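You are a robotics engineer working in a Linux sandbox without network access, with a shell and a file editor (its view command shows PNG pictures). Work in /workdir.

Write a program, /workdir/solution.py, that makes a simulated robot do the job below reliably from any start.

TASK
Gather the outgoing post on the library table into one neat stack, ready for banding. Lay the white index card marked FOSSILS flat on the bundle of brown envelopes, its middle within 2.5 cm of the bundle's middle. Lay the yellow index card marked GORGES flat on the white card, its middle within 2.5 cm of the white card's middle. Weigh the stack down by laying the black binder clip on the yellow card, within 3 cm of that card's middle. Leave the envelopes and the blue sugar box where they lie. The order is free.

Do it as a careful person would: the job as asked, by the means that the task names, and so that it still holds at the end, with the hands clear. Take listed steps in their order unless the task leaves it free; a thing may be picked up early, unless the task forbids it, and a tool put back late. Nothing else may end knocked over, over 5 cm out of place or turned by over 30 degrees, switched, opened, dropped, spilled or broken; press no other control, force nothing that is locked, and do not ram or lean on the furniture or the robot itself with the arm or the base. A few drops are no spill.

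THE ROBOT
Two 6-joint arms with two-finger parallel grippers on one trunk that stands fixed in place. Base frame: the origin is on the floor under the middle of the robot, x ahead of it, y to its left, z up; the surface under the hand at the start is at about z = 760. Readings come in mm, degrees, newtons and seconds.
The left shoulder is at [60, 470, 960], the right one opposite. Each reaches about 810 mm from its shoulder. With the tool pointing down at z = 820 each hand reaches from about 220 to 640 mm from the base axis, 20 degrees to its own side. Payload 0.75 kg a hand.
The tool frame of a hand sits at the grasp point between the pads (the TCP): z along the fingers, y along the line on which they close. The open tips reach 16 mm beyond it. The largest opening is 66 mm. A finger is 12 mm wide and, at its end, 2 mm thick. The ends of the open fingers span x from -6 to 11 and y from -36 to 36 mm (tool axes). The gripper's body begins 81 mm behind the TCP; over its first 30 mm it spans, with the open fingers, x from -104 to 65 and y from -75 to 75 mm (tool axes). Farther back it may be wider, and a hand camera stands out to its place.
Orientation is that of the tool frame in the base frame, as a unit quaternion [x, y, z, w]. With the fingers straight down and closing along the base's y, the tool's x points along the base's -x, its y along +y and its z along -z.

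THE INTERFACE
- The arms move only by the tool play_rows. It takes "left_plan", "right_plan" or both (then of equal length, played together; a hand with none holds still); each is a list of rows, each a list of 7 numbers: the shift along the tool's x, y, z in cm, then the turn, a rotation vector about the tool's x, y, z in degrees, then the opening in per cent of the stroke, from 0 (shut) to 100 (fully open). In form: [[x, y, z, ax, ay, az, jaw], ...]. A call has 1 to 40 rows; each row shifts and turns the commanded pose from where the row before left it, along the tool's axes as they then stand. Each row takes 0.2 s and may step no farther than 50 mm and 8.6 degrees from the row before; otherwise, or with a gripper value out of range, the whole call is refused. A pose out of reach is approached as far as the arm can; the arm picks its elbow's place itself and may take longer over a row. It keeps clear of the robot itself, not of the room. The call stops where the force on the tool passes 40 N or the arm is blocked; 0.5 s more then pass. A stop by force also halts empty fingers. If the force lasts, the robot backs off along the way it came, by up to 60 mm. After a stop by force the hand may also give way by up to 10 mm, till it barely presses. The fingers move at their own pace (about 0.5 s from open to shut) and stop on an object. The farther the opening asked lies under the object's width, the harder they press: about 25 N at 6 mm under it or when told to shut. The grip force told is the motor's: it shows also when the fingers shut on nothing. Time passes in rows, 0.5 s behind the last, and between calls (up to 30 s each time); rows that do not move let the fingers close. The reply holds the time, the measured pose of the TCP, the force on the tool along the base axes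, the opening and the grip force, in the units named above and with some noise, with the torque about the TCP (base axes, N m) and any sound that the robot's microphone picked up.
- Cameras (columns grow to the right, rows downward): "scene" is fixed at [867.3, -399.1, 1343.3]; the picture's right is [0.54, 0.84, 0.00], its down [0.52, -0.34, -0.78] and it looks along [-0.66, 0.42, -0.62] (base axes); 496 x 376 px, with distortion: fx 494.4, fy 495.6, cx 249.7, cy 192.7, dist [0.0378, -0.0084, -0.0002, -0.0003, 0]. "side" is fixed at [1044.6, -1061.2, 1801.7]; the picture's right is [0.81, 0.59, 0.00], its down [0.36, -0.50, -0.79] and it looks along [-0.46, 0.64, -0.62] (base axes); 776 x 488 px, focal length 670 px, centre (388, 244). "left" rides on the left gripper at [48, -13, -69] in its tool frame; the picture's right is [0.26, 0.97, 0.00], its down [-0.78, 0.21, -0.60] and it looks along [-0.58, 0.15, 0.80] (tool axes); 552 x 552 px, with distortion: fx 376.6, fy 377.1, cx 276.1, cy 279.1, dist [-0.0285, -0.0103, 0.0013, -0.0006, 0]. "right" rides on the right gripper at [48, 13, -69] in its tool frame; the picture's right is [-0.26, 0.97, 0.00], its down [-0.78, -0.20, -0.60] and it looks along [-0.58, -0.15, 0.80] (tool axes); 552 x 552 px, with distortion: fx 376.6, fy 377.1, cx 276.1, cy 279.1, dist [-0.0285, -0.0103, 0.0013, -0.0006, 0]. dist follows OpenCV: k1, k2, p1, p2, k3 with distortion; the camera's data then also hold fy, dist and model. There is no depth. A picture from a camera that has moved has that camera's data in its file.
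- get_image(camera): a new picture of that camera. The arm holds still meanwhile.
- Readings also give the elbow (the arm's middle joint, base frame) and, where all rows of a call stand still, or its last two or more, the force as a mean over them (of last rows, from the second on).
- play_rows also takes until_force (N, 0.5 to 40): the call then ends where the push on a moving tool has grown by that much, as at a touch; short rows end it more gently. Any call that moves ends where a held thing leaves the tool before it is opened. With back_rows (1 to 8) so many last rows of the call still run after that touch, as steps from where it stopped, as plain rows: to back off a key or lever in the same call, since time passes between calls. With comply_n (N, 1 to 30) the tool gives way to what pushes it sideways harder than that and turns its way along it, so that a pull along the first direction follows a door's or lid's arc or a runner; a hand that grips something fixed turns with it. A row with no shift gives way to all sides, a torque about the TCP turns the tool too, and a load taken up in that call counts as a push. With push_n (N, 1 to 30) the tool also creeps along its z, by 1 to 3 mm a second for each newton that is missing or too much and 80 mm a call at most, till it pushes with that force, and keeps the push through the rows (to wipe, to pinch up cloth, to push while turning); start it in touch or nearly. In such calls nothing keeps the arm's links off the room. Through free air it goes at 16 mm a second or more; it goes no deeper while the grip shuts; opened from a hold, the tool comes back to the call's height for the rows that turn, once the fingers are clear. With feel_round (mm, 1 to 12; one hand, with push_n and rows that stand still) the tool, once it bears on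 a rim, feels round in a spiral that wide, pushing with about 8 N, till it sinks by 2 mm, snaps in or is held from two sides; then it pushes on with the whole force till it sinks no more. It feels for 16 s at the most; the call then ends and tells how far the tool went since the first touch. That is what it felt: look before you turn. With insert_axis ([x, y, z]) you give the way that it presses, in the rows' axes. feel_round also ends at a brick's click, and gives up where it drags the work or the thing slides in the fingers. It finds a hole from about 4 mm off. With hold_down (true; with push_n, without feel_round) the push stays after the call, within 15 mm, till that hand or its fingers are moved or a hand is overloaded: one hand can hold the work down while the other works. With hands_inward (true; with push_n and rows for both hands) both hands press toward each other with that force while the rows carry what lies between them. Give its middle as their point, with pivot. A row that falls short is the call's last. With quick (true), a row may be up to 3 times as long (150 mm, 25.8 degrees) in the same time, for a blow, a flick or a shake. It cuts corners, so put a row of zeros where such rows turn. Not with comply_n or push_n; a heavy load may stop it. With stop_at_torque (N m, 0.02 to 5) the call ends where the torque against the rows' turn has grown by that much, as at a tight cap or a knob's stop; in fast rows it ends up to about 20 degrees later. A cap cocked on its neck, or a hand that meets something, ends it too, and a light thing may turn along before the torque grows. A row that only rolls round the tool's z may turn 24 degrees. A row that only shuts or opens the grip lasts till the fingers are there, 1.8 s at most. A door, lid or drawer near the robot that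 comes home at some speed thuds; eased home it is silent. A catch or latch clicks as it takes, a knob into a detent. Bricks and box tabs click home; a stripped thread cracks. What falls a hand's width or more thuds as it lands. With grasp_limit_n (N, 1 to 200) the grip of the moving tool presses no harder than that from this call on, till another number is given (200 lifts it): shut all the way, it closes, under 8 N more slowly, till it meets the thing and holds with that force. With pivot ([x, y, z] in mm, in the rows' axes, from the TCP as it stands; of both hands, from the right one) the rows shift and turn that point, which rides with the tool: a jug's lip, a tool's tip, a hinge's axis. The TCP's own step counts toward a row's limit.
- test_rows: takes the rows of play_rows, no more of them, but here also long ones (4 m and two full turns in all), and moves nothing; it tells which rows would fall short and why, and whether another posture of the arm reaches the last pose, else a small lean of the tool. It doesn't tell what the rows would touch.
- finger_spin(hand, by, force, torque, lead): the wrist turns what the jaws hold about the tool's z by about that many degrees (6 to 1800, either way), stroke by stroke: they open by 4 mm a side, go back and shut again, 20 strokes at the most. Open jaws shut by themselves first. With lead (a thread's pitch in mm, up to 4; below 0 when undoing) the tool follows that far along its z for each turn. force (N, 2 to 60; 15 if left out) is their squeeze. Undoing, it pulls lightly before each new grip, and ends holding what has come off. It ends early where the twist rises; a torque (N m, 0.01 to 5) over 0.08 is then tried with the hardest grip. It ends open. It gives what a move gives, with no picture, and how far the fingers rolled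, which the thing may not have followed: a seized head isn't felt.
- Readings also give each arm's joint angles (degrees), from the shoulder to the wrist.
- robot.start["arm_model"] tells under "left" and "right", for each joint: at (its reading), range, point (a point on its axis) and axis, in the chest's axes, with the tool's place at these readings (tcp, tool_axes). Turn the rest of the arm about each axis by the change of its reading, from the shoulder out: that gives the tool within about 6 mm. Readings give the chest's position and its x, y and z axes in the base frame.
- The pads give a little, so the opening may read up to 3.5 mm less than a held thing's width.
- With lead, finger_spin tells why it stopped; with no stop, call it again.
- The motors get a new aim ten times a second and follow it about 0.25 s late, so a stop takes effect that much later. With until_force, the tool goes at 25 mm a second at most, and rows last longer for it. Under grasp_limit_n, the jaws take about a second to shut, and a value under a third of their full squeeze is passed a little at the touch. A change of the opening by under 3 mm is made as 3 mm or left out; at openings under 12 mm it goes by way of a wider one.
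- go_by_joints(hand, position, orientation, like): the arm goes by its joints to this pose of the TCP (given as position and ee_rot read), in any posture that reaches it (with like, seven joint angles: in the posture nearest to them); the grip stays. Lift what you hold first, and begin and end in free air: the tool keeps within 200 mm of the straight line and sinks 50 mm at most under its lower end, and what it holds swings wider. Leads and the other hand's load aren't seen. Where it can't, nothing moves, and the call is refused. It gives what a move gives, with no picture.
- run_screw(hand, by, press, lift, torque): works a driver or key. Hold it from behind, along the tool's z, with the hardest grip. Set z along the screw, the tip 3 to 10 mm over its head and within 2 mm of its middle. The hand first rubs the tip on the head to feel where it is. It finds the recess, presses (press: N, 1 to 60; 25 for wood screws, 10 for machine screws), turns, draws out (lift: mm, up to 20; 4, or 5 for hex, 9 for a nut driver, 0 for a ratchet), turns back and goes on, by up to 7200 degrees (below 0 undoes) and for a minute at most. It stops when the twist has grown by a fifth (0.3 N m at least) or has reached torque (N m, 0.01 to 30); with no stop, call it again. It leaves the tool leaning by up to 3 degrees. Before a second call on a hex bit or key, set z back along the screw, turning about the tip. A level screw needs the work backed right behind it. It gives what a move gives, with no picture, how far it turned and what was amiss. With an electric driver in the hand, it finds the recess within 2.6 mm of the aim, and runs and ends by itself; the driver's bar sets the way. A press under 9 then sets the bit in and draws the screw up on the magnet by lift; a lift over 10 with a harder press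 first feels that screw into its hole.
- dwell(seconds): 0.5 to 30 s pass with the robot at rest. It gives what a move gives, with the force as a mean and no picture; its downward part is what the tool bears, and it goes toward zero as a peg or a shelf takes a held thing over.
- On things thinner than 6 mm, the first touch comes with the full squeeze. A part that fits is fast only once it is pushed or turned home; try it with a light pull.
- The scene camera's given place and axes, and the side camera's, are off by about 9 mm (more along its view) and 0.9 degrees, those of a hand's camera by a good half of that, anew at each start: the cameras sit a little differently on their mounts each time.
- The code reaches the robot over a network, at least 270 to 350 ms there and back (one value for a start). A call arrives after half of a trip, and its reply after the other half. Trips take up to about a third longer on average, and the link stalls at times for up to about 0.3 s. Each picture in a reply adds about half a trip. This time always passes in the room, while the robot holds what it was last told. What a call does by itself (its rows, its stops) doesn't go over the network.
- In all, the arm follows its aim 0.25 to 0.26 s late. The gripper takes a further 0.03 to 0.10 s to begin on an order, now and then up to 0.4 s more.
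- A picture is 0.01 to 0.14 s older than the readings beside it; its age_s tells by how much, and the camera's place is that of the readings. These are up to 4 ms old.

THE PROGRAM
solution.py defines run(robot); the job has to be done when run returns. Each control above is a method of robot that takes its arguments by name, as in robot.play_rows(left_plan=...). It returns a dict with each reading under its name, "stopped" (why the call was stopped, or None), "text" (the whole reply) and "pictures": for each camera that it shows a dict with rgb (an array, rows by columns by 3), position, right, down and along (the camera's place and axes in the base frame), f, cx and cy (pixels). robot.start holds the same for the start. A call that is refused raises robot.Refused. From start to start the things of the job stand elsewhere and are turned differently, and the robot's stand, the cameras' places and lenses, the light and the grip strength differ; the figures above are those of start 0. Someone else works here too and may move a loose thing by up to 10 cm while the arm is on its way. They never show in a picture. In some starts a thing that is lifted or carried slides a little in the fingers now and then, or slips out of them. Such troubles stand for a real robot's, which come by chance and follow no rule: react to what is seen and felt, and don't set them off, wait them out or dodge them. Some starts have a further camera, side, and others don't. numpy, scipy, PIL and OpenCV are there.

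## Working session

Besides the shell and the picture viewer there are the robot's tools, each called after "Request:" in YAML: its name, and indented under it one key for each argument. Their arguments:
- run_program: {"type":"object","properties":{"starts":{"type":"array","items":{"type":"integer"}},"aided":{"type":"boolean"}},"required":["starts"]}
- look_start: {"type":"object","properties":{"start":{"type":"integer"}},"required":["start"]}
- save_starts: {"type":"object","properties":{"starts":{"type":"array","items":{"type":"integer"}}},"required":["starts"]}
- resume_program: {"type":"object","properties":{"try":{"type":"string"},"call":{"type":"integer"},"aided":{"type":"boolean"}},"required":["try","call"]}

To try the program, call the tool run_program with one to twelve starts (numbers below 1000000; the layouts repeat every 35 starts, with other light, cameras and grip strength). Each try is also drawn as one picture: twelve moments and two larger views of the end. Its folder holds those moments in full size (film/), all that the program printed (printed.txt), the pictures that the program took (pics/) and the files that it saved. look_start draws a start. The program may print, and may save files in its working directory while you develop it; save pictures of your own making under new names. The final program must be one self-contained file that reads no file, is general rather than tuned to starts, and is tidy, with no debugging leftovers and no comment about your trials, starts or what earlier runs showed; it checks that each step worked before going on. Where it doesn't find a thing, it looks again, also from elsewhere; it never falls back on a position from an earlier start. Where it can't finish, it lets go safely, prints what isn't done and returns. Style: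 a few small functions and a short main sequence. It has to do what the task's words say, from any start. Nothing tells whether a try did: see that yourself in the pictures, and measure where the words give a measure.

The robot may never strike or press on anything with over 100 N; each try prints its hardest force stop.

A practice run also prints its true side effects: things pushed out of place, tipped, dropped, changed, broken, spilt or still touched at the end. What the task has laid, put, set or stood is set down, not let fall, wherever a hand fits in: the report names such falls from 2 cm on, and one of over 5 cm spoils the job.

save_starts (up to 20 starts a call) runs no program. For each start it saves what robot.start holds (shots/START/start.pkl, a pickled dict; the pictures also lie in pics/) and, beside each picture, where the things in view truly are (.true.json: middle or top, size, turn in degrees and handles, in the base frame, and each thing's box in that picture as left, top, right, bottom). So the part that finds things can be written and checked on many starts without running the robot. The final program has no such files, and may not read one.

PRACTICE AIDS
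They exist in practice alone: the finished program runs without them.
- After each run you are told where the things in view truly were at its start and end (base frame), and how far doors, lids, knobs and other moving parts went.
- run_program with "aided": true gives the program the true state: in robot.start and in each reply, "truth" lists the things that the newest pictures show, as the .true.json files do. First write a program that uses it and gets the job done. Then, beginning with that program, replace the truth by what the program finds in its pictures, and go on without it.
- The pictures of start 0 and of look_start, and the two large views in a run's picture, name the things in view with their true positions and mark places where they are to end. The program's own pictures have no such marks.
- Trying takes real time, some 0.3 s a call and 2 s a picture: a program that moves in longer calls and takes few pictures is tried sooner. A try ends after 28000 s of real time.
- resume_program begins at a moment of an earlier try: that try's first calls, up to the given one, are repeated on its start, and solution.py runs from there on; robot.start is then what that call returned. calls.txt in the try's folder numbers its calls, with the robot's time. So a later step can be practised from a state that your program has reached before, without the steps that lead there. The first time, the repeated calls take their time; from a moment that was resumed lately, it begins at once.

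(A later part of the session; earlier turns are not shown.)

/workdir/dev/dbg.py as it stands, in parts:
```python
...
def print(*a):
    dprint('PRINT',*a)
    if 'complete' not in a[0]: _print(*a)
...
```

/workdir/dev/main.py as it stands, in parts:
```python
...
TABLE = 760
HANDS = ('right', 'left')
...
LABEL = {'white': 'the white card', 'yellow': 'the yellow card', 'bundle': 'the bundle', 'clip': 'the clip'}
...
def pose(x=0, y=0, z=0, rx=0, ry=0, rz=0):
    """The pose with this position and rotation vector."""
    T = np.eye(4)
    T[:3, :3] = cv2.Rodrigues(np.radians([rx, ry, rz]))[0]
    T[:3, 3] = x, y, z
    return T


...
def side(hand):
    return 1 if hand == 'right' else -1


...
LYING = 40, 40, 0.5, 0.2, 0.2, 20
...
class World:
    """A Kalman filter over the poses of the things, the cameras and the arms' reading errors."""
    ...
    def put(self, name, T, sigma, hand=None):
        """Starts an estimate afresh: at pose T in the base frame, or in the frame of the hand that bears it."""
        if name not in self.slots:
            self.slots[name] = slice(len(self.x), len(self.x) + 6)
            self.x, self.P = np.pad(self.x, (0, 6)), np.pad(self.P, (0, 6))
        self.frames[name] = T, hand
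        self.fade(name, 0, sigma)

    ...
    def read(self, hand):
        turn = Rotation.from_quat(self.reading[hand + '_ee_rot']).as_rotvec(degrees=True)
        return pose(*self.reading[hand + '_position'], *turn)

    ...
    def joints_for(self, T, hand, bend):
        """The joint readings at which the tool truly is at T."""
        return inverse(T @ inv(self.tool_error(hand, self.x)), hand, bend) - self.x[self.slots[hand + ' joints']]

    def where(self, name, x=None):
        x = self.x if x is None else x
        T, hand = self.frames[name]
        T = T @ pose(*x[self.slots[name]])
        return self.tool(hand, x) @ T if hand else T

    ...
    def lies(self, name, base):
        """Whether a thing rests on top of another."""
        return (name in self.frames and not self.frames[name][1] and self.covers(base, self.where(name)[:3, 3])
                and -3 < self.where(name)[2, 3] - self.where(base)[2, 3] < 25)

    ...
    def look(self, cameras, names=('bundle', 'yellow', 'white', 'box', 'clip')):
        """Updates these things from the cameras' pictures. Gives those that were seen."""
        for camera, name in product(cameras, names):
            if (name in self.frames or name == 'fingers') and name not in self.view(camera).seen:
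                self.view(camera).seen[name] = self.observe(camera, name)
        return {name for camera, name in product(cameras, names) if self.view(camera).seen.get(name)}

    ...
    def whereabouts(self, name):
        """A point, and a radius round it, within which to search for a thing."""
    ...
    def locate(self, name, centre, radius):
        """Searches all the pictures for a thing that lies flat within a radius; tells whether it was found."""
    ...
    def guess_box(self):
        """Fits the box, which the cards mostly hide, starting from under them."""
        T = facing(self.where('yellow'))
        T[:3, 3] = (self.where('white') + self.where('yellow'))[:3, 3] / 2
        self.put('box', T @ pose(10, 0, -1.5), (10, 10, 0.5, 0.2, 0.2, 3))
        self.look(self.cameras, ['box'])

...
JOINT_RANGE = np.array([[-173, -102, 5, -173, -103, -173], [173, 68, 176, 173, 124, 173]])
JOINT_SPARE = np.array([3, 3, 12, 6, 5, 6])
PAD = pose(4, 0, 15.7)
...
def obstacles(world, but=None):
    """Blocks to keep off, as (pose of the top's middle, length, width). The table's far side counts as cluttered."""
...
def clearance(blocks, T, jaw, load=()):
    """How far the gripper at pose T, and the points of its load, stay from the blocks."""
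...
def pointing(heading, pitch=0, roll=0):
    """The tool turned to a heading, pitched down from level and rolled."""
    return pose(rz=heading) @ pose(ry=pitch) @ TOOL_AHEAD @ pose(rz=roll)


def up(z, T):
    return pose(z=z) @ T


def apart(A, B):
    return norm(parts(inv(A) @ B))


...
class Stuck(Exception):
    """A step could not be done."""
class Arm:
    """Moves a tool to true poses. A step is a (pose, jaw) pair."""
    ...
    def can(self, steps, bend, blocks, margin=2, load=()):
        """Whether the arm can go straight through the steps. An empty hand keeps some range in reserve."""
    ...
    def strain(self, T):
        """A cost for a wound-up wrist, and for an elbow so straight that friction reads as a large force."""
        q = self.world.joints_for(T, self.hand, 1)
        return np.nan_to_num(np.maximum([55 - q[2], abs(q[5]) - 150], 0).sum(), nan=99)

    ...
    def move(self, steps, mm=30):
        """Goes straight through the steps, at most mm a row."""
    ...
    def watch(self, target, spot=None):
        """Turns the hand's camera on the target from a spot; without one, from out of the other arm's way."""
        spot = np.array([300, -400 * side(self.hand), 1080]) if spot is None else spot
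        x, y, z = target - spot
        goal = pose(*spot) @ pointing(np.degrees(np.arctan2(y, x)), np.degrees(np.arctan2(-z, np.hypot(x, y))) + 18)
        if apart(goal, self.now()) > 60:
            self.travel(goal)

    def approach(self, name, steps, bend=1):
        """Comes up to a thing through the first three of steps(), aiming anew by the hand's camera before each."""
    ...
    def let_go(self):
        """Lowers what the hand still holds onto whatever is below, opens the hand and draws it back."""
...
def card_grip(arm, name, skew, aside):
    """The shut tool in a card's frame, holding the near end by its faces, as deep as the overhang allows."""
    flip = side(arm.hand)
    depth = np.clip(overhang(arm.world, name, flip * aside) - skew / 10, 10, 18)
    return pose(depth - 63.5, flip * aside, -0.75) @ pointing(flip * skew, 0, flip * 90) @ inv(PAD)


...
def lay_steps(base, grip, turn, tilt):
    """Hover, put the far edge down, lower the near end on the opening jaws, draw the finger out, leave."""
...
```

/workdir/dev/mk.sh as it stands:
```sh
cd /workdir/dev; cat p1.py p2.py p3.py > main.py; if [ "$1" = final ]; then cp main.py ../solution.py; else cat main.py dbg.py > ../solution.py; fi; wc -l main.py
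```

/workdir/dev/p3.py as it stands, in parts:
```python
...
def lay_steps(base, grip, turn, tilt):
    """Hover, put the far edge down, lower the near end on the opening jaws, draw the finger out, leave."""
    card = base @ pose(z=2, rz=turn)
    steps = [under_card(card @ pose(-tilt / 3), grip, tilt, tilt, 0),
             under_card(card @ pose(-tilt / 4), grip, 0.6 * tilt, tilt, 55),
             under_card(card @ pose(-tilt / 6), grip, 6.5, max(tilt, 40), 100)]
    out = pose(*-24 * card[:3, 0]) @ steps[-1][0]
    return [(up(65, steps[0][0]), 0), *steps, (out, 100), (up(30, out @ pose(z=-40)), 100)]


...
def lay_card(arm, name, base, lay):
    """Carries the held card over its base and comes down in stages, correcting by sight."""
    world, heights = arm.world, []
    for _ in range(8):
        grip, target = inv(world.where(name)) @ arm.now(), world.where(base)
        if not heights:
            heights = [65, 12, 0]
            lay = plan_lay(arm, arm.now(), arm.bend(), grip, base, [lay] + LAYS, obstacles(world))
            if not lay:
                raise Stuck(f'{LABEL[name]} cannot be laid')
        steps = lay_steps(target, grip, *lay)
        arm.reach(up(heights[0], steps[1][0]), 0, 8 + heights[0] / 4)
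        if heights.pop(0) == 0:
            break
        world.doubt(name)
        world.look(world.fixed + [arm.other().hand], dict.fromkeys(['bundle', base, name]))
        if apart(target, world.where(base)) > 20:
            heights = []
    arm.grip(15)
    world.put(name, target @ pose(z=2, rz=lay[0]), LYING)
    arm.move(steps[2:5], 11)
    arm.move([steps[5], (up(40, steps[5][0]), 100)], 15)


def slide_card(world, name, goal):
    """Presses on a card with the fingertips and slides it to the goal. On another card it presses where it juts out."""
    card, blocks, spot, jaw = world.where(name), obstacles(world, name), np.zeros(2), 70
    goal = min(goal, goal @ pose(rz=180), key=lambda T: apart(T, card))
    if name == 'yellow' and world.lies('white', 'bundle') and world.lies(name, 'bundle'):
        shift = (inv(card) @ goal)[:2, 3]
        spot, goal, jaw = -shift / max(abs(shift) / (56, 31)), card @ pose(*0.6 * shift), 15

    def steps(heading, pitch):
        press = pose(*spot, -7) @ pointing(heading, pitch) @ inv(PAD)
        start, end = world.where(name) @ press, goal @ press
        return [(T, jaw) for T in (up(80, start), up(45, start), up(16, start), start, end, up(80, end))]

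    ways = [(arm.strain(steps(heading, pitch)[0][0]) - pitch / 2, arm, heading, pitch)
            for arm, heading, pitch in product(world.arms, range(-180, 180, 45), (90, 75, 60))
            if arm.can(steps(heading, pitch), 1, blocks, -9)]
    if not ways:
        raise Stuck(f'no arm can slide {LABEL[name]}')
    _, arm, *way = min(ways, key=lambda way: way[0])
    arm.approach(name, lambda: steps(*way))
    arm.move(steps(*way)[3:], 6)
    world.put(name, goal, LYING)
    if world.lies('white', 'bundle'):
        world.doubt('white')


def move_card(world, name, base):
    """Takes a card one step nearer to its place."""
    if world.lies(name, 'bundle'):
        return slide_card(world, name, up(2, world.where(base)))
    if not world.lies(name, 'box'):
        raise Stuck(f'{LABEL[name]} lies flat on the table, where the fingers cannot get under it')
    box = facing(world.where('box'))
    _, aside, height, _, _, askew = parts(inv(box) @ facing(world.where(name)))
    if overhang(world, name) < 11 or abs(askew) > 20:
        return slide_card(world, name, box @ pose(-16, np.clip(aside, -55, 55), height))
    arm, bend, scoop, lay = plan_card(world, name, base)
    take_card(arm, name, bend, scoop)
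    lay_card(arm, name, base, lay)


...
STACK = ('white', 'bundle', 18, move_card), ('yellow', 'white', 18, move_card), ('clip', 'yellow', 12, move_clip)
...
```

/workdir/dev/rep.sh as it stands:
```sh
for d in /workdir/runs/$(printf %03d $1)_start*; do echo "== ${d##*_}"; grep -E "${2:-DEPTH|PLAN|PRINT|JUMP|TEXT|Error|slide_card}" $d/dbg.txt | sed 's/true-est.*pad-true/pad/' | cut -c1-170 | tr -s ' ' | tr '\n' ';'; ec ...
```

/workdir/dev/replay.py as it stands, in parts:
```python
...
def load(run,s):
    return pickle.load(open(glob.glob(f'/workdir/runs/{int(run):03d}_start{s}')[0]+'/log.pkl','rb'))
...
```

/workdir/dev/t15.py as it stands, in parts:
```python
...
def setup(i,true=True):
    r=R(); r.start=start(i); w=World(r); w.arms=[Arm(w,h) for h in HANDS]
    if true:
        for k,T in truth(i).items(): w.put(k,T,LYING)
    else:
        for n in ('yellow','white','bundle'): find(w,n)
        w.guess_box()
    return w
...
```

View /workdir/runs/015_start5/film.png

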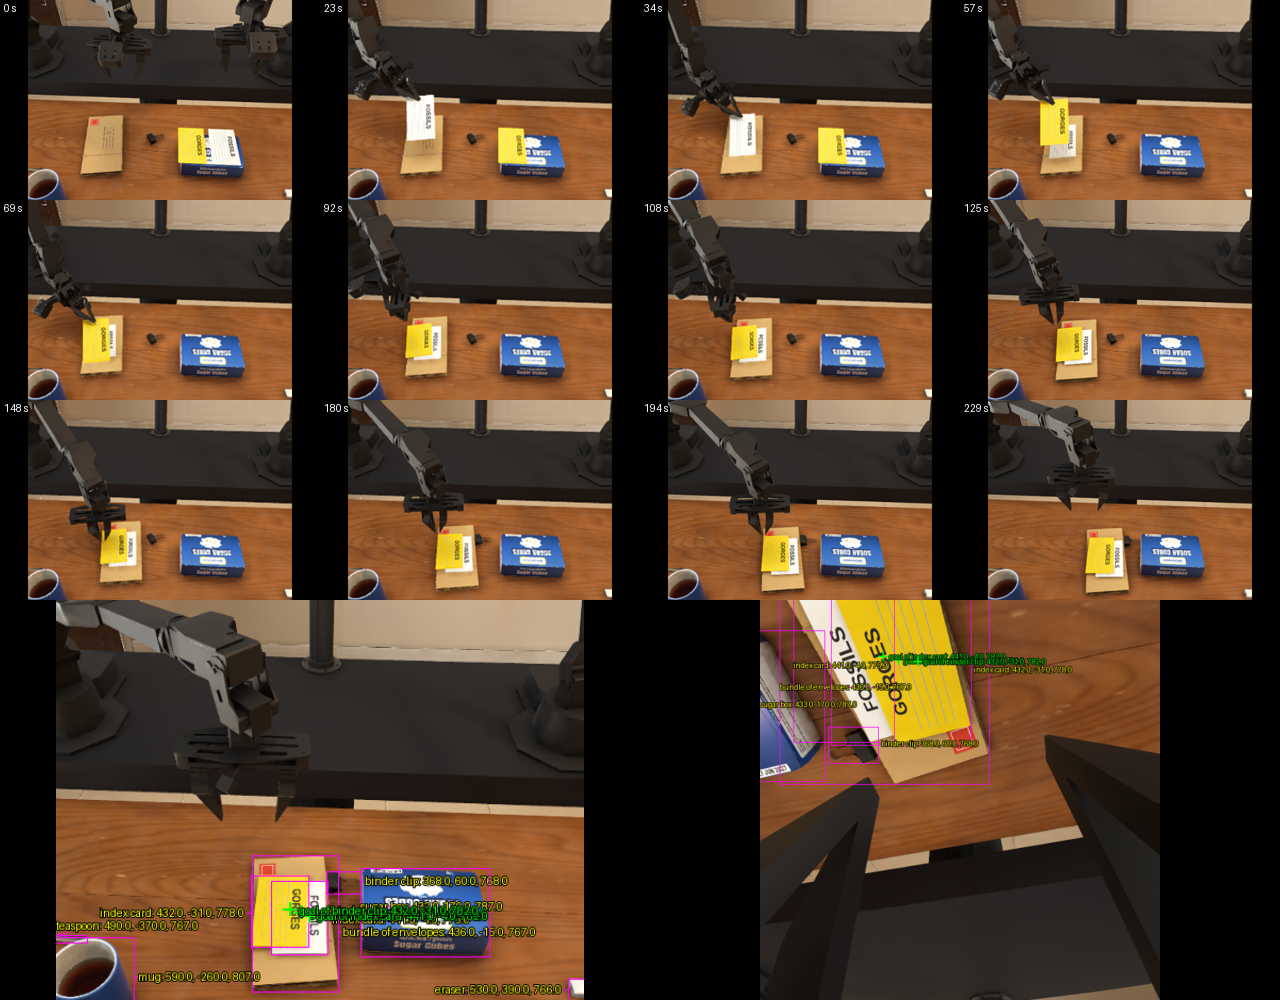

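```bash
cd /workdir/dev && export OMP_NUM_THREADS=1 OPENBLAS_NUM_THREADS=1; cat > t27.py <<'E'
import pickle,numpy as np,glob,sys,re
from scipy.spatial.transform import Rotation as Ro
np.set_printoptions(suppress=True,linewidth=200,precision=0)
for d in sorted(glob.glob('/workdir/runs/%s_start*'%sys.argv[1])):
    L=pickle.load(open(d+'/log.pkl','rb')); txt=open(d+'/dbg.txt').read()
    depth=re.findall(r'DEPTH (\S+)',txt); k=0
    for i,(n,kw,r) in enumerate(L):
        if n!='play_rows': continue
        h='left' if 'left_plan' in kw else 'right'; rows=kw[h+'_plan']
        if rows==[[0]*6+[15]]*2:
            seq=[]
            cards=lambda r:[t for t in r.get('truth') or [] if t['name']=='index card']
            c0=max(cards(r),key=lambda t:t.get('tilt',0),default=None)
            if not c0: continue
            R=Ro.from_quat(r[h+'_ee_rot']).as_matrix(); a=np.radians(c0['yaw']); u=np.array([np.cos(a),np.sin(a)])
            if u@R[:2,2]<0: u=-u
            v=np.array([-u[1],u[0]])
            for j in (i+1,i+2):
                cs=[t for t in cards(L[j][2]) if t['centre'][2]<812]
                c=max(cs,key=lambda t:t['centre'][2],default=None)
                if c: dd=np.array(c['centre'][:2])-c0['centre'][:2]; seq.append(f"({dd@u:+.0f},{dd@v:+.0f}) t{c.get('tilt',0):.0f}")
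            print(d.split('/')[-1],h[0],'depth',depth[k] if k<len(depth) else '?','z',c0['centre'][2],'tilt',c0['tilt'],'skew %.0f'%np.degrees(np.arctan2(R[:2,2]@v,R[:2,2]@u)),*seq); k+=1
E
python3 t27.py '01[2-5]'
```

```text
012_start12 l depth ? z 802.0 tilt 26 skew -31 (+1,+1) t0 (+1,+1) t0
012_start12 l depth ? z 807.0 tilt 29 skew -42 (+3,+1) t0 (+3,+1) t0
012_start13 r depth ? z 803.0 tilt 27 skew 41 (+3,-1) t0 (+3,-1) t0
012_start13 r depth ? z 806.0 tilt 27 skew 33 (+1,-1) t0 (+1,-1) t0
012_start2 r depth ? z 803.0 tilt 28 skew 44 (+3,-2) t0 (+3,-2) t0
012_start2 r depth ? z 806.0 tilt 28 skew 37 (+0,+1) t0 (+0,+1) t0
012_start25 r depth ? z 803.0 tilt 28 skew 38 (-1,+1) t0 (-1,+1) t0
012_start25 r depth ? z 807.0 tilt 29 skew 64 (+0,+0) t0 (+0,+0) t0
012_start4 r depth ? z 815.0 tilt 41 skew 42 (-2,-1) t0 (-2,-1) t0
012_start4 r depth ? z 807.0 tilt 29 skew 45 (+1,-0) t0 (+1,-0) t0
012_start7 l depth ? z 803.0 tilt 27 skew -51 (+2,+1) t0 (+2,+1) t0
012_start7 r depth ? z 820.0 tilt 43 skew 30 (-3,+1) t0 (-3,+1) t0
013_start13 r depth 16 z 802.0 tilt 26 skew 45 (+2,-1) t0 (+2,-1) t0
013_start13 r depth 11 z 805.0 tilt 27 skew 47 (+1,-0) t0 (+1,-0) t0
013_start17 r depth 12 z 817.0 tilt 43 skew 44 (+5,-0) t0 (+5,-0) t0
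013_start17 r depth 15 z 806.0 tilt 28 skew 38 (+3,-0) t0 (+3,-0) t0
013_start19 r depth 13 z 818.0 tilt 44 skew 30 (-0,-3) t0 (-0,-3) t0
013_start19 r depth 15 z 819.0 tilt 43 skew 27 (-2,-1) t0 (-2,-1) t0
013_start21 r depth 14 z 803.0 tilt 28 skew 38 (+2,+1) t0 (+2,+1) t0
013_start21 r depth 16 z 806.0 tilt 29 skew 38 (+1,-0) t0 (+1,-0) t0
013_start23 r depth 13 z 803.0 tilt 28 skew 49 (+1,-2) t0 (+1,-2) t0
013_start23 r depth 15 z 807.0 tilt 29 skew 42 (-1,-1) t0 (-1,-1) t0
013_start28 r depth 17 z 802.0 tilt 26 skew 32 (+0,+1) t0 (+0,+1) t0
013_start28 r depth 15 z 807.0 tilt 29 skew 33 (+0,+0) t0 (+0,+0) t0
013_start4 r depth 16 z 803.0 tilt 28 skew 30 (+1,+0) t0 (+1,+0) t0
013_start4 r depth 15 z 806.0 tilt 28 skew 29 (+1,-0) t0 (+1,-0) t0
013_start8 l depth 12 z 803.0 tilt 27 skew -53 (-5,+2) t0 (-5,+2) t0
013_start8 l depth 10 z 806.0 tilt 28 skew -50 (+0,+0) t0 (+0,+0) t0
014_start1 r depth 16 z 803.0 tilt 28 skew 37 (+3,-0) t0 (+3,-0) t0
014_start1 r depth 12 z 807.0 tilt 29 skew 39 (+1,-1) t0 (+1,-1) t0
014_start10 r depth 16 z 806.0 tilt 28 skew 40 (+0,+0) t0 (+0,+0) t0
014_start11 r depth 11 z 802.0 tilt 27 skew 29 (+0,+0) t0 (+0,+0) t0
014_start11 r depth 10 z 807.0 tilt 29 skew 40 (+1,-0) t0 (+1,-0) t0
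014_start14 r depth 17 z 803.0 tilt 27 skew 32 (+0,+1) t0 (+0,+1) t0
014_start14 r depth 14 z 806.0 tilt 28 skew 34 (+0,+1) t0 (+0,+1) t0
014_start5 r depth 15 z 803.0 tilt 27 skew 42 (-1,+1) t0 (-1,+1) t0
014_start5 r depth 14 z 805.0 tilt 29 skew 37 (+4,-1) t0 (+4,-1) t0
014_start6 r depth 13 z 801.0 tilt 25 skew 32 (+1,+0) t0 (+1,+0) t0
014_start6 r depth 15 z 806.0 tilt 28 skew 32 (-0,+1) t0 (-0,+1) t0
015_start1 r depth 17 z 803.0 tilt 27 skew 38 (+4,-0) t0 (+4,-0) t0
015_start1 r depth 14 z 805.0 tilt 27 skew 39 (+2,-0) t0 (+2,-0) t0
015_start17 r depth 10 z 817.0 tilt 43 skew 43 (+5,+1) t0 (+5,+1) t0
015_start17 r depth 17 z 819.0 tilt 43 skew 42 (+0,+1) t0 (+0,+1) t0
015_start5 r depth 15 z 803.0 tilt 27 skew 42 (+1,-1) t0 (+1,-1) t0
015_start5 r depth 15 z 804.0 tilt 29 skew 38 (-18,-0) t7 (-31,-12) t0
015_start6 r depth 14 z 802.0 tilt 26 skew 32 (-0,+1) t0 (-0,+1) t0
015_start6 r depth 15 z 806.0 tilt 28 skew 32 (-0,+1) t0 (-0,+1) t0
```

```bash
cd /workdir/dev && python3 - <<'E'
def sub(f,a,b):
    s=open(f).read(); assert s.count(a)==1,(f,a,s.count(a)); open(f,'w').write(s.replace(a,b))
def between(f,x,y,new):
    a=open(f).read(); i=a.index(x); j=a.index(y) if y else len(a); open(f,'w').write(a[:i]+new+a[j:])
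sub('p3.py','out = pose(*-24 * card[:3, 0]) @ steps[-1][0]','out = up(2, pose(*-32 * card[:3, 0]) @ steps[-1][0])')
sub('p3.py','(up(30, out @ pose(z=-40)), 100)]','(up(30, out @ pose(z=-30)), 100)]')
sub('p3.py','''    arm.move(steps[2:5], 11)
    arm.move([steps[5], (up(40, steps[5][0]), 100)], 15)
''','''    arm.move(steps[2:4], 11)
    arm.move(steps[4:5], 40)
    arm.move([steps[5], (up(40, steps[5][0]), 100)], 15)
''')
between('p3.py','def slide_card','def move_card','''def slide_card(world, name, goal):
    """Presses on the middle of a card with both fingertips and slides it to the goal."""
    blocks, goal = obstacles(world, name), min(goal, goal @ pose(rz=180), key=lambda T: apart(T, world.where(name)))

    def steps(heading, pitch):
        press = pose(z=-6) @ pointing(heading, pitch) @ inv(PAD)
        start, end = world.where(name) @ press, goal @ press
        return [(T, 60) for T in (up(80, start), up(45, start), up(15, start), start, end, up(80, end))]

    ways = [(arm.strain(steps(heading, pitch)[0][0]) - pitch / 2, arm, heading, pitch)
            for arm, heading, pitch in product(world.arms, range(-180, 180, 45), (90, 75, 60))
            if arm.can(steps(heading, pitch), 1, blocks, -8)]
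    if not ways:
        raise Stuck(f'no arm can slide {LABEL[name]}')
    _, arm, *way = min(ways, key=lambda way: way[0])
    arm.approach(name, lambda: steps(*way))
    arm.move(steps(*way)[3:], 6)
    world.put(name, goal, LYING)


''')
sub('p3.py','''    if world.lies(name, 'bundle'):
        return slide_card(world, name, up(2, world.where(base)))
    if not world.lies(name, 'box'):
        raise Stuck(f'{LABEL[name]} lies flat on the table, where the fingers cannot get under it')
''','''    if base == 'bundle' and world.lies(name, base):
        return slide_card(world, name, up(2, world.where(base)))
    if not world.lies(name, 'box'):
        raise Stuck(f'{LABEL[name]} lies flat where the fingers cannot get under it')
''')
between('p3.py','STACK = ',None,'''STACK = ('white', 'bundle', 18, move_card), ('yellow', 'white', 24, move_card), ('clip', 'yellow', 12, move_clip)


def find(world, name):
    """Looks for a thing where it was, then round about, then again with each hand's camera held over the place."""
    centre, radius = world.whereabouts(name)
    for scout in (None, *world.arms):
        with suppress(Stuck, world.robot.Refused):
            if scout:
                scout.other().watch(centre)
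                scout.watch(centre, np.array([centre[0] - 40, centre[1] - 140 * side(scout.hand), TABLE + 270]))
            if name in world.look(world.cameras) or world.locate(name, centre, radius):
                return
    raise Stuck(f'{LABEL[name]} is nowhere to be seen')


def survey(world, name):
    """Finds the thing to be moved, and whichever of the cards, the bundle and the box is not known."""
    for other in ('yellow', 'white', 'bundle'):
        if other not in world.frames:
            find(world, other)
    if 'box' not in world.frames:
        world.guess_box()
    find(world, name)


def in_place(world, name, base, within):
    return world.lies(name, base) and norm((world.where(name) - world.where(base))[:2, 3]) <= within


def place(world, name, base, within, move):
    """Moves a thing until it is seen to lie on its base. After a mishap the hands let go and begin afresh."""
    for attempts_left in range(7, -1, -1):
        try:
            survey(world, name)
            if in_place(world, name, base, within):
                return True
            if attempts_left:
                move(world, name, base)
        except (Stuck, world.robot.Refused) as trouble:
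            print('Trouble:', trouble)
            for arm in world.arms:
                with suppress(Stuck, world.robot.Refused):
                    arm.let_go()
    return False


def run(robot):
    world = World(robot)
    world.arms = [Arm(world, hand) for hand in HANDS]
    for layer in STACK:
        if not place(world, *layer):
            break
    undone = [LABEL[name] for name, base, within, _ in STACK if not in_place(world, name, base, within + 1)]
    print('Not in place: ' + ', '.join(undone) if undone else 'The stack is complete.')
''')
E
sh mk.sh; export OMP_NUM_THREADS=1 OPENBLAS_NUM_THREADS=1; cp /tmp/t15.txt /tmp/t15_old.txt; python3 t15.py > /tmp/t15.txt; diff <(cut -d'|' -f2,3 /tmp/t15_old.txt | cat -n) <(cut -d'|' -f2,3 /tmp/t15.txt | cat -n); grep -c "no arm" /tmp/t15.txt
```

```text
883 main.py
3c3
<      3	 r-1 (40,0,24) (20,30) h56 | r-1 (40,0,24) (0,30) h56 
---
>      3	 r-1 (35,0,24) (30,30) h61 | r-1 (35,0,24) (0,30) h61 
13c13
<     13	 l-1 (25,0,24) (-10,30) h-72 | l-1 (30,0,24) (0,30) h-77 
---
>     13	 l-1 (35,14,24) (-10,30) h-82 | l-1 (35,0,24) (0,30) h-82 
19c19
<     19	 r-1 (40,0,24) (10,30) h66 | r-1 (40,0,24) (0,30) h66 
---
>     19	 r-1 (35,0,24) (20,30) h71 | r-1 (35,0,24) (0,30) h71 
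24c24
<     24	 r-1 (40,0,24) (50,30) h80 | r-1 (40,0,24) (0,30) h80 
---
>     24	 r-1 (25,14,24) (130,30) h144 | r-1 (25,14,24) (0,30) h144 
32c32
<     32	 r-1 (40,0,24) (10,30) h70 | r-1 (40,0,24) (0,30) h70 
---
>     32	 r-1 (35,0,24) (20,30) h75 | r-1 (35,0,24) (0,30) h75 
0
```

```bash
cd /workdir/dev && export OMP_NUM_THREADS=1 OPENBLAS_NUM_THREADS=1; cat > t28.py <<'E'
from t15 import *
import collections
for i in map(int,sys.argv[1:]):
    w=setup(i); print('layout',i,'bundle',w.where('bundle')[:2,3],round(np.degrees(np.arctan2(*w.where('bundle')[1::-1,0]))))
    blocks=obstacles(w)
    for arm in w.arms[:1]:
      for skew,turn in product((25,35,45),(0,180)):
        out=[]
        grip=card_grip(arm,'white',skew,0)
        for tilt in (30,45,60):
            S=lay_steps(w.where('bundle'),grip,turn,tilt)
            hd=np.degrees(np.arctan2(S[1][0][1,2],S[1][0][0,2]))
            for bend in (-1,1):
                Q=np.array([w.joints_for(T,arm.hand,bend) for T,_ in S])
                if np.isnan(Q).any(): why='far'
                else:
                    bad=[f'q{k+1}' for k in range(6) if (Q[:,k]<JOINT_RANGE[0][k]+JOINT_SPARE[k]).any() or (Q[:,k]>JOINT_RANGE[1][k]-JOINT_SPARE[k]).any()]
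                    if (abs(Q[:,4])<15).any(): bad.append('sing')
                    c=min(clearance(blocks,T,j) for T,j in S)
                    if c<2: bad.append(f'clr{c:.0f}')
                    why='+'.join(bad) or 'OK'
                out.append(f'{tilt}{"-+"[bend>0]}:{why}')
        if any('far' not in o for o in out): print('  skew',skew,'turn',turn,f'h{hd:.0f}',*out)
E
python3 t28.py 2 23 13 19 28 22
```

```text
layout 2 bundle [ 369. -114.] -8
  skew 25 turn 0 h35 30-:clr-18 30+:clr-18 45-:clr-12 45+:clr-12 60-:sing 60+:q6+sing
  skew 35 turn 0 h46 30-:clr-18 30+:clr-18 45-:clr-14 45+:clr-14 60-:sing 60+:sing
  skew 45 turn 0 h55 30-:clr-19 30+:clr-19 45-:clr-13 45+:q4+clr-13 60-:sing 60+:q4+sing
layout 23 bundle [ 317. -173.] 166
  skew 25 turn 0 h-151 30-:far 30+:far 45-:q2+q3+q5+clr-8 45+:q2+q3+q5+clr-8 60-:q4+q5 60+:OK
  skew 25 turn 180 h29 30-:clr-40 30+:clr-40 45-:clr-31 45+:clr-31 60-:clr-12 60+:q6+clr-12
  skew 35 turn 0 h-140 30-:far 30+:far 45-:far 45+:far 60-:q2+q4+q5 60+:q2+q5
  skew 35 turn 180 h40 30-:clr-45 30+:clr-45 45-:clr-40 45+:clr-40 60-:sing+clr-21 60+:sing+clr-21
  skew 45 turn 180 h49 30-:clr-48 30+:clr-48 45-:clr-43 45+:clr-43 60-:sing+clr-34 60+:q4+sing+clr-34
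layout 13 bundle [ 344. -182.] -172
  skew 25 turn 180 h51 30-:clr-24 30+:clr-24 45-:sing+clr-16 45+:sing+clr-16 60-:q6+sing+clr0 60+:q4+sing+clr0
  skew 35 turn 180 h62 30-:clr-20 30+:q4+clr-20 45-:sing+clr-19 45+:q4+sing+clr-19 60-:q6+clr-1 60+:clr-1
  skew 45 turn 180 h71 30-:clr-19 30+:clr-19 45-:clr-18 45+:clr-18 60-:q6+clr-1 60+:clr-1
layout 19 bundle [ 360. -124.] 144
  skew 25 turn 0 h-173 30-:far 30+:far 45-:far 45+:far 60-:q2+q5+clr-43 60+:q2+q5+clr-43
  skew 25 turn 180 h7 30-:clr-21 30+:clr-21 45-:clr-16 45+:clr-16 60-:clr0 60+:clr0
  skew 35 turn 180 h18 30-:clr-30 30+:clr-30 45-:clr-22 45+:clr-22 60-:clr-10 60+:clr-10
  skew 45 turn 180 h27 30-:clr-28 30+:clr-28 45-:clr-28 45+:clr-28 60-:clr-15 60+:clr-15
layout 28 bundle [ 324. -180.] 134
  skew 25 turn 0 h177 30-:q5+clr-22 30+:clr-22 45-:q5+clr-18 45+:clr-18 60-:q5+clr-6 60+:clr-6
  skew 25 turn 180 h-3 30-:clr-33 30+:clr-33 45-:clr-31 45+:clr-31 60-:clr-13 60+:clr-13
  skew 35 turn 0 h-172 30-:q5+clr-17 30+:q5+clr-17 45-:q5+clr-16 45+:q5+clr-16 60-:q5+clr-8 60+:clr-8
  skew 35 turn 180 h8 30-:clr-40 30+:clr-40 45-:clr-34 45+:clr-34 60-:clr-31 60+:clr-31
  skew 45 turn 0 h-163 30-:q2+q5+clr-28 30+:q2+q5+clr-28 45-:q2+q5+clr-20 45+:q2+q5+clr-20 60-:q5+clr-14 60+:q5+clr-14
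  skew 45 turn 180 h17 30-:clr-46 30+:clr-46 45-:clr-43 45+:clr-43 60-:clr-37 60+:clr-37
layout 22 bundle [ 471. -146.] 67
  skew 25 turn 0 h110 30-:clr-17 30+:clr-17 45-:q6+clr-17 45+:clr-17 60-:q6+clr-22 60+:clr-22
  skew 35 turn 0 h121 30-:q6+clr-31 30+:clr-31 45-:q6+clr-32 45+:clr-32 60-:q6+clr-35 60+:clr-35
  skew 45 turn 0 h130 30-:q6+clr-50 30+:clr-50 45-:q6+clr-50 45+:clr-50 60-:q5+q6+clr-52 60+:clr-52
```

```bash
cd /workdir/dev && sed -i 's/pose(\*-32 \* card/pose(*-26 * card/' p3.py && sh mk.sh && python3 -m py_compile ../solution.py
```

```text
883 main.py
```

Request:
run_program:
  starts: [15,16,18,20,22,24,26]
  aided: true

```text
start 15: the program ran to its end; ended at 112 s after 76 calls; force stops 0; side effects: none; picture: runs/016_start15/film.png
truly, at the start (base frame, mm): index card middle [478.0, 145.0, 815.0], turned 0.0 degrees; bundle of envelopes middle [453.0, -160.0, 767.0], turned -38.0 degrees; index card middle [478.0, 55.0, 815.0], turned 0.0 degrees; binder clip middle [242.0, -21.0, 768.0], turned -81.0 degrees; mug middle [590.0, -360.0, 807.0], turned -70.0 degrees; sugar box middle [491.0, 110.0, 787.0], turned -90.0 degrees; kitchen scale tare button middle [694.0, -65.0, 779.0], slid to -0.0 (shut 0.0, open 2.0); teaspoon middle [490.0, -470.0, 767.0], turned -85.0 degrees; milk jug middle [750.0, -210.0, 810.0], turned 90.0 degrees; kettle switch middle [717.0, -381.0, 798.0], turned to 0.0 degrees (shut 0.0, open 14.0); eraser middle [588.0, 330.0, 766.0], turned -90.0 degrees
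truly, at the end (base frame, mm): index card middle [453.0, -161.0, 775.0], turned -38.0 degrees; bundle of envelopes middle [453.0, -160.0, 767.0], turned -38.0 degrees; index card middle [452.0, -161.0, 778.0], turned -38.0 degrees; binder clip middle [467.0, -160.0, 787.0], turned -89.0 degrees; mug middle [590.0, -360.0, 807.0], turned -70.0 degrees; kitchen scale tare button middle [694.0, -65.0, 779.0], slid to -0.0 (shut 0.0, open 2.0); sugar box middle [491.0, 110.0, 787.0], turned -90.0 degrees; milk jug middle [750.0, -210.0, 810.0], turned 90.0 degrees; teaspoon middle [490.0, -470.0, 767.0], turned -85.0 degrees; kettle switch middle [717.0, -381.0, 798.0], turned to 0.0 degrees (shut 0.0, open 14.0); kitchen scale middle [780.0, -10.0, 769.0], turned -90.0 degrees; mug middle [640.0, -500.0, 807.0], turned -120.0 degrees; kettle middle [816.0, -383.0, 874.0], turned -105.0 degrees; eraser middle [588.0, 330.0, 766.0], turned -90.0 degrees; kettle base middle [825.0, -353.0, 771.0], turned -105.0 degrees; kettle lid middle [824.0, -356.0, 975.0], turned to -0.0 degrees (shut 0.0, open 82.0)
truly, parts that move: kitchen scale tare button slides from 0 (shut) to 2 (open) mm: -0 at the start, -0 to -0 on the way, -0 at the end; kettle switch turns from 0 (shut) to 14 (open) degrees: 0 at the start, 0 to 0 on the way, 0 at the end; kettle lid turns from 0 (shut) to 82 (open) degrees: -0 at the start, -0 to -0 on the way, -0 at the end

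start 16: the program ran to its end; ended at 130 s after 86 calls; force stops 0; side effects: none; picture: runs/016_start16/film.png
truly, at the start (base frame, mm): index card middle [470.0, 128.0, 815.0], turned 0.0 degrees; bundle of envelopes middle [418.0, -176.0, 767.0], turned 151.0 degrees; index card middle [470.0, 38.0, 815.0], turned 0.0 degrees; binder clip middle [348.0, 73.0, 768.0], turned -97.0 degrees; sugar box middle [483.0, 93.0, 787.0], turned -90.0 degrees; mug middle [640.0, -310.0, 807.0], turned -70.0 degrees; teaspoon middle [540.0, -420.0, 767.0], turned -85.0 degrees; eraser middle [580.0, 313.0, 766.0], turned -90.0 degrees; kitchen scale tare button middle [744.0, -15.0, 779.0], slid to -0.0 (shut 0.0, open 2.0)
truly, at the end (base frame, mm): index card middle [419.0, -177.0, 775.0], turned -29.0 degrees; bundle of envelopes middle [418.0, -176.0, 767.0], turned 151.0 degrees; index card middle [418.0, -176.0, 778.0], turned -29.0 degrees; binder clip middle [432.0, -178.0, 787.0], turned -98.0 degrees; mug middle [640.0, -310.0, 807.0], turned -70.0 degrees; sugar box middle [483.0, 93.0, 787.0], turned -90.0 degrees; teaspoon middle [540.0, -420.0, 767.0], turned -85.0 degrees; kitchen scale tare button middle [744.0, -15.0, 779.0], slid to -0.0 (shut 0.0, open 2.0); milk jug middle [800.0, -160.0, 810.0], turned 90.0 degrees; kettle switch middle [767.0, -331.0, 798.0], turned to 0.0 degrees (shut 0.0, open 14.0); mug middle [690.0, -450.0, 807.0], turned -120.0 degrees; eraser middle [580.0, 313.0, 766.0], turned -90.0 degrees
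truly, parts that move: kitchen scale tare button slides from 0 (shut) to 2 (open) mm: -0 at the start, -0 to -0 on the way, -0 at the end; kettle switch turns from 0 (shut) to 14 (open) degrees: 0 at the start, 0 to 0 on the way, 0 at the end
Trouble: the clip is not where it was

start 18: the program ran to its end; ended at 120 s after 77 calls; force stops 0; side effects: none; picture: runs/016_start18/film.png
truly, at the start (base frame, mm): index card middle [470.0, 158.0, 815.0], turned 0.0 degrees; bundle of envelopes middle [347.0, -95.0, 767.0], turned -168.0 degrees; index card middle [470.0, 68.0, 815.0], turned 0.0 degrees; binder clip middle [381.0, 44.0, 768.0], turned -32.0 degrees; sugar box middle [483.0, 123.0, 787.0], turned -90.0 degrees; eraser middle [580.0, 343.0, 766.0], turned -90.0 degrees; mug middle [640.0, -210.0, 807.0], turned -70.0 degrees; teaspoon middle [540.0, -320.0, 767.0], turned -85.0 degrees
truly, at the end (base frame, mm): index card middle [345.0, -96.0, 775.0], turned 23.0 degrees; bundle of envelopes middle [347.0, -95.0, 767.0], turned -168.0 degrees; index card middle [345.0, -96.0, 778.0], turned 23.0 degrees; binder clip middle [355.0, -78.0, 787.0], turned -31.0 degrees; sugar box middle [483.0, 123.0, 787.0], turned -90.0 degrees; mug middle [640.0, -210.0, 807.0], turned -70.0 degrees; teaspoon middle [540.0, -320.0, 767.0], turned -85.0 degrees; eraser middle [580.0, 343.0, 766.0], turned -90.0 degrees; mug middle [690.0, -350.0, 807.0], turned -120.0 degrees
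truly, parts that move: kitchen scale tare button slides from 0 (shut) to 2 (open) mm: -0 at the start, -0 to -0 on the way, -0 at the end; kettle switch turns from 0 (shut) to 14 (open) degrees: 0 at the start, 0 to 0 on the way, 0 at the end

start 20: the program ran to its end; ended at 110 s after 72 calls; force stops 0; side effects: none; picture: runs/016_start20/film.png
truly, at the start (base frame, mm): index card middle [470.0, 163.0, 815.0], turned 0.0 degrees; bundle of envelopes middle [424.0, -169.0, 767.0], turned -179.0 degrees; index card middle [470.0, 73.0, 815.0], turned 0.0 degrees; binder clip middle [287.0, 75.0, 768.0], turned -86.0 degrees; sugar box middle [483.0, 128.0, 787.0], turned -90.0 degrees; eraser middle [580.0, 348.0, 766.0], turned -90.0 degrees; mug middle [640.0, -210.0, 807.0], turned -70.0 degrees; teaspoon middle [540.0, -320.0, 767.0], turned -85.0 degrees; kitchen scale tare button middle [744.0, 85.0, 779.0], slid to -0.0 (shut 0.0, open 2.0)
truly, at the end (base frame, mm): index card middle [422.0, -167.0, 775.0], turned 2.0 degrees; bundle of envelopes middle [424.0, -169.0, 767.0], turned -179.0 degrees; index card middle [422.0, -166.0, 778.0], turned 2.0 degrees; binder clip middle [435.0, -166.0, 787.0], turned -85.0 degrees; mug middle [640.0, -210.0, 807.0], turned -70.0 degrees; teaspoon middle [540.0, -320.0, 767.0], turned -85.0 degrees; sugar box middle [483.0, 128.0, 787.0], turned -90.0 degrees; mug middle [690.0, -350.0, 807.0], turned -120.0 degrees; kettle switch middle [767.0, -231.0, 798.0], turned to 0.0 degrees (shut 0.0, open 14.0); milk jug middle [800.0, -60.0, 810.0], turned 90.0 degrees; book middle [610.0, -530.0, 775.0], turned -179.0 degrees; eraser middle [580.0, 348.0, 766.0], turned -90.0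 degrees; kitchen scale tare button middle [744.0, 85.0, 779.0], slid to -0.0 (shut 0.0, open 2.0)
truly, parts that move: kitchen scale tare button slides from 0 (shut) to 2 (open) mm: -0 at the start, -0 to -0 on the way, -0 at the end; kettle switch turns from 0 (shut) to 14 (open) degrees: 0 at the start, 0 to 0 on the way, 0 at the end

start 22: the program ran to its end; ended at 111 s after 68 calls; force stops 0; side effects: none; picture: runs/016_start22/film.png
truly, at the start (base frame, mm): index card middle [470.0, 177.0, 815.0], turned 0.0 degrees; bundle of envelopes middle [471.0, -146.0, 767.0], turned 67.0 degrees; index card middle [470.0, 87.0, 815.0], turned 0.0 degrees; binder clip middle [270.0, -51.0, 768.0], turned 33.0 degrees; sugar box middle [483.0, 142.0, 787.0], turned -90.0 degrees; eraser middle [580.0, 362.0, 766.0], turned -90.0 degrees; book middle [620.0, 510.0, 775.0], turned 38.0 degrees
truly, at the end (base frame, mm): index card middle [472.0, -146.0, 775.0], turned 46.0 degrees; bundle of envelopes middle [471.0, -146.0, 767.0], turned 67.0 degrees; index card middle [474.0, -146.0, 778.0], turned 46.0 degrees; binder clip middle [464.0, -131.0, 787.0], turned 32.0 degrees; kitchen scale tare button middle [744.0, -115.0, 779.0], slid to -0.0 (shut 0.0, open 2.0); sugar box middle [483.0, 142.0, 787.0], turned -90.0 degrees; mug middle [640.0, -410.0, 807.0], turned -70.0 degrees; milk jug middle [800.0, -260.0, 810.0], turned 90.0 degrees; kitchen scale middle [830.0, -60.0, 769.0], turned -90.0 degrees; teaspoon middle [540.0, -520.0, 767.0], turned -85.0 degrees; kettle switch middle [767.0, -431.0, 798.0], turned to 0.0 degrees (shut 0.0, open 14.0); eraser middle [580.0, 362.0, 766.0], turned -90.0 degrees; ink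 pad middle [800.0, 130.0, 768.0], turned -90.0 degrees
truly, parts that move: kitchen scale tare button slides from 0 (shut) to 2 (open) mm: -0 at the start, -0 to -0 on the way, -0 at the end; kettle switch turns from 0 (shut) to 14 (open) degrees: 0 at the start, 0 to 0 on the way, 0 at the end

start 24: the program ran to its end; ended at 111 s after 72 calls; force stops 0; side effects: none; picture: runs/016_start24/film.png
truly, at the start (base frame, mm): index card middle [420.0, 114.0, 815.0], turned 0.0 degrees; bundle of envelopes middle [334.0, -138.0, 767.0], turned -143.0 degrees; index card middle [420.0, 24.0, 815.0], turned 0.0 degrees; binder clip middle [266.0, 55.0, 768.0], turned 92.0 degrees; sugar box middle [433.0, 79.0, 787.0], turned -90.0 degrees; mug middle [590.0, -260.0, 807.0], turned -70.0 degrees; teaspoon middle [490.0, -370.0, 767.0], turned -85.0 degrees; kitchen scale tare button middle [694.0, 35.0, 779.0], slid to -0.0 (shut 0.0, open 2.0); milk jug middle [750.0, -110.0, 810.0], turned 90.0 degrees; eraser middle [530.0, 299.0, 766.0], turned -90.0 degrees; kettle switch middle [717.0, -281.0, 798.0], turned to 0.0 degrees (shut 0.0, open 14.0); mug middle [640.0, -400.0, 807.0], turned -120.0 degrees
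truly, at the end (base frame, mm): index card middle [333.0, -137.0, 775.0], turned 37.0 degrees; bundle of envelopes middle [334.0, -138.0, 767.0], turned -143.0 degrees; index card middle [333.0, -137.0, 778.0], turned 36.0 degrees; binder clip middle [318.0, -137.0, 787.0], turned 92.0 degrees; sugar box middle [433.0, 79.0, 787.0], turned -90.0 degrees; mug middle [590.0, -260.0, 807.0], turned -70.0 degrees; teaspoon middle [490.0, -370.0, 767.0], turned -85.0 degrees; eraser middle [530.0, 299.0, 766.0], turned -90.0 degrees; mug middle [640.0, -400.0, 807.0], turned -120.0 degrees; kitchen scale tare button middle [694.0, 35.0, 779.0], slid to -0.0 (shut 0.0, open 2.0); kettle switch middle [717.0, -281.0, 798.0], turned to 0.0 degrees (shut 0.0, open 14.0); milk jug middle [750.0, -110.0, 810.0], turned 90.0 degrees
truly, parts that move: kitchen scale tare button slides from 0 (shut) to 2 (open) mm: -0 at the start, -0 to -0 on the way, -0 at the end; kettle switch turns from 0 (shut) to 14 (open) degrees: 0 at the start, 0 to 0 on the way, 0 at the end

start 26: the program ran to its end; ended at 128 s after 84 calls; force stops 0; side effects: none; picture: runs/016_start26/film.png
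truly, at the start (base frame, mm): index card middle [470.0, 47.0, 815.0], turned 0.0 degrees; bundle of envelopes middle [498.0, -206.0, 767.0], turned -39.0 degrees; index card middle [470.0, -43.0, 815.0], turned 0.0 degrees; binder clip middle [300.0, -2.0, 768.0], turned -111.0 degrees; sugar box middle [483.0, 12.0, 787.0], turned -90.0 degrees; eraser middle [580.0, 232.0, 766.0], turned -90.0 degrees; kitchen scale tare button middle [744.0, -215.0, 779.0], slid to -0.0 (shut 0.0, open 2.0)
truly, at the end (base frame, mm): index card middle [498.0, -210.0, 775.0], turned -39.0 degrees; bundle of envelopes middle [498.0, -206.0, 767.0], turned -39.0 degrees; index card middle [498.0, -209.0, 778.0], turned -39.0 degrees; binder clip middle [510.0, -214.0, 787.0], turned -112.0 degrees; sugar box middle [483.0, 12.0, 787.0], turned -90.0 degrees; kitchen scale tare button middle [744.0, -215.0, 779.0], slid to -0.0 (shut 0.0, open 2.0); mug middle [640.0, -510.0, 807.0], turned -70.0 degrees; milk jug middle [800.0, -360.0, 810.0], turned 90.0 degrees; kitchen scale middle [830.0, -160.0, 769.0], turned -90.0 degrees; ink pad middle [800.0, 30.0, 768.0], turned -90.0 degrees; kettle switch middle [767.0, -531.0, 798.0], turned to 0.0 degrees (shut 0.0, open 14.0); wax tin middle [560.0, 570.0, 770.0], turned -90.0 degrees; teaspoon middle [540.0, -620.0, 767.0], turned -85.0 degrees; book middle [620.0, 410.0, 775.0], turned 38.0 degrees
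truly, parts that move: kitchen scale tare button slides from 0 (shut) to 2 (open) mm: -0 at the start, -0 to -0 on the way, -0 at the end; kettle switch turns from 0 (shut) to 14 (open) degrees: 0 at the start, 0 to 0 on the way, 0 at the end
```

```bash
cd /workdir/dev && ls ../runs/016_start15; sh rep.sh 16 "DEPTH|PRINT|JUMP|TEXT|Error"; python3 t27.py 016 | cut -c5-
```

```text
calls.txt
dbg.txt
film
film.png
log.pkl
pics
printed.txt
solution.py
== start15
 DEPTH 13 1.9; DEPTH 18 2.1;PRINT The stack is complete.;
== start16
 DEPTH 16 1.9; DEPTH 14 1.9;PRINT Trouble: the clip is not where it was;PRINT The stack is complete.;
== start18
 DEPTH 13 2.0; DEPTH 15 2.2;PRINT The stack is complete.;
== start20
 DEPTH 18 1.8; DEPTH 14 1.8;PRINT The stack is complete.;
== start22
 DEPTH 19 1.8; DEPTH 16 1.8;PRINT The stack is complete.;
== start24
 DEPTH 14 1.8; DEPTH 12 1.8;PRINT The stack is complete.;
== start26
 DEPTH 16 1.9; DEPTH 15 1.9;PRINT The stack is complete.;
start15 r depth 13 z 804.0 tilt 28 skew 41 (+3,-0) t9 (+3,-1) t0
start15 r depth 18 z 806.0 tilt 28 skew 40 (+3,+1) t10 (+2,+0) t0
start16 r depth 16 z 802.0 tilt 27 skew 37 (+3,+1) t8 (+4,-0) t0
start16 r depth 14 z 805.0 tilt 27 skew 38 (+2,+1) t8 (+2,+0) t0
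start18 r depth 13 z 803.0 tilt 27 skew 53 (+1,+1) t8 (+2,+0) t0
start18 r depth 15 z 806.0 tilt 28 skew 53 (+3,-0) t9 (+2,+0) t0
start20 r depth 18 z 802.0 tilt 27 skew 37 (+5,-0) t8 (+4,-1) t0
start20 r depth 14 z 805.0 tilt 27 skew 36 (+3,+1) t7 (+3,+1) t0
start22 r depth 19 z 803.0 tilt 28 skew 36 (+4,+1) t9 (+3,+1) t0
start22 r depth 16 z 806.0 tilt 28 skew 32 (+3,-0) t9 (+3,-0) t0
start24 r depth 14 z 803.0 tilt 28 skew 39 (+4,-1) t8 (+4,-0) t0
start24 r depth 12 z 807.0 tilt 29 skew 38 (+1,+0) t9 (+1,+0) t0
start26 r depth 16 z 802.0 tilt 26 skew 41 (+4,+2) t8 (+4,+0) t0
start26 r depth 15 z 805.0 tilt 27 skew 41 (+1,-0) t8 (+1,-0) t0
```

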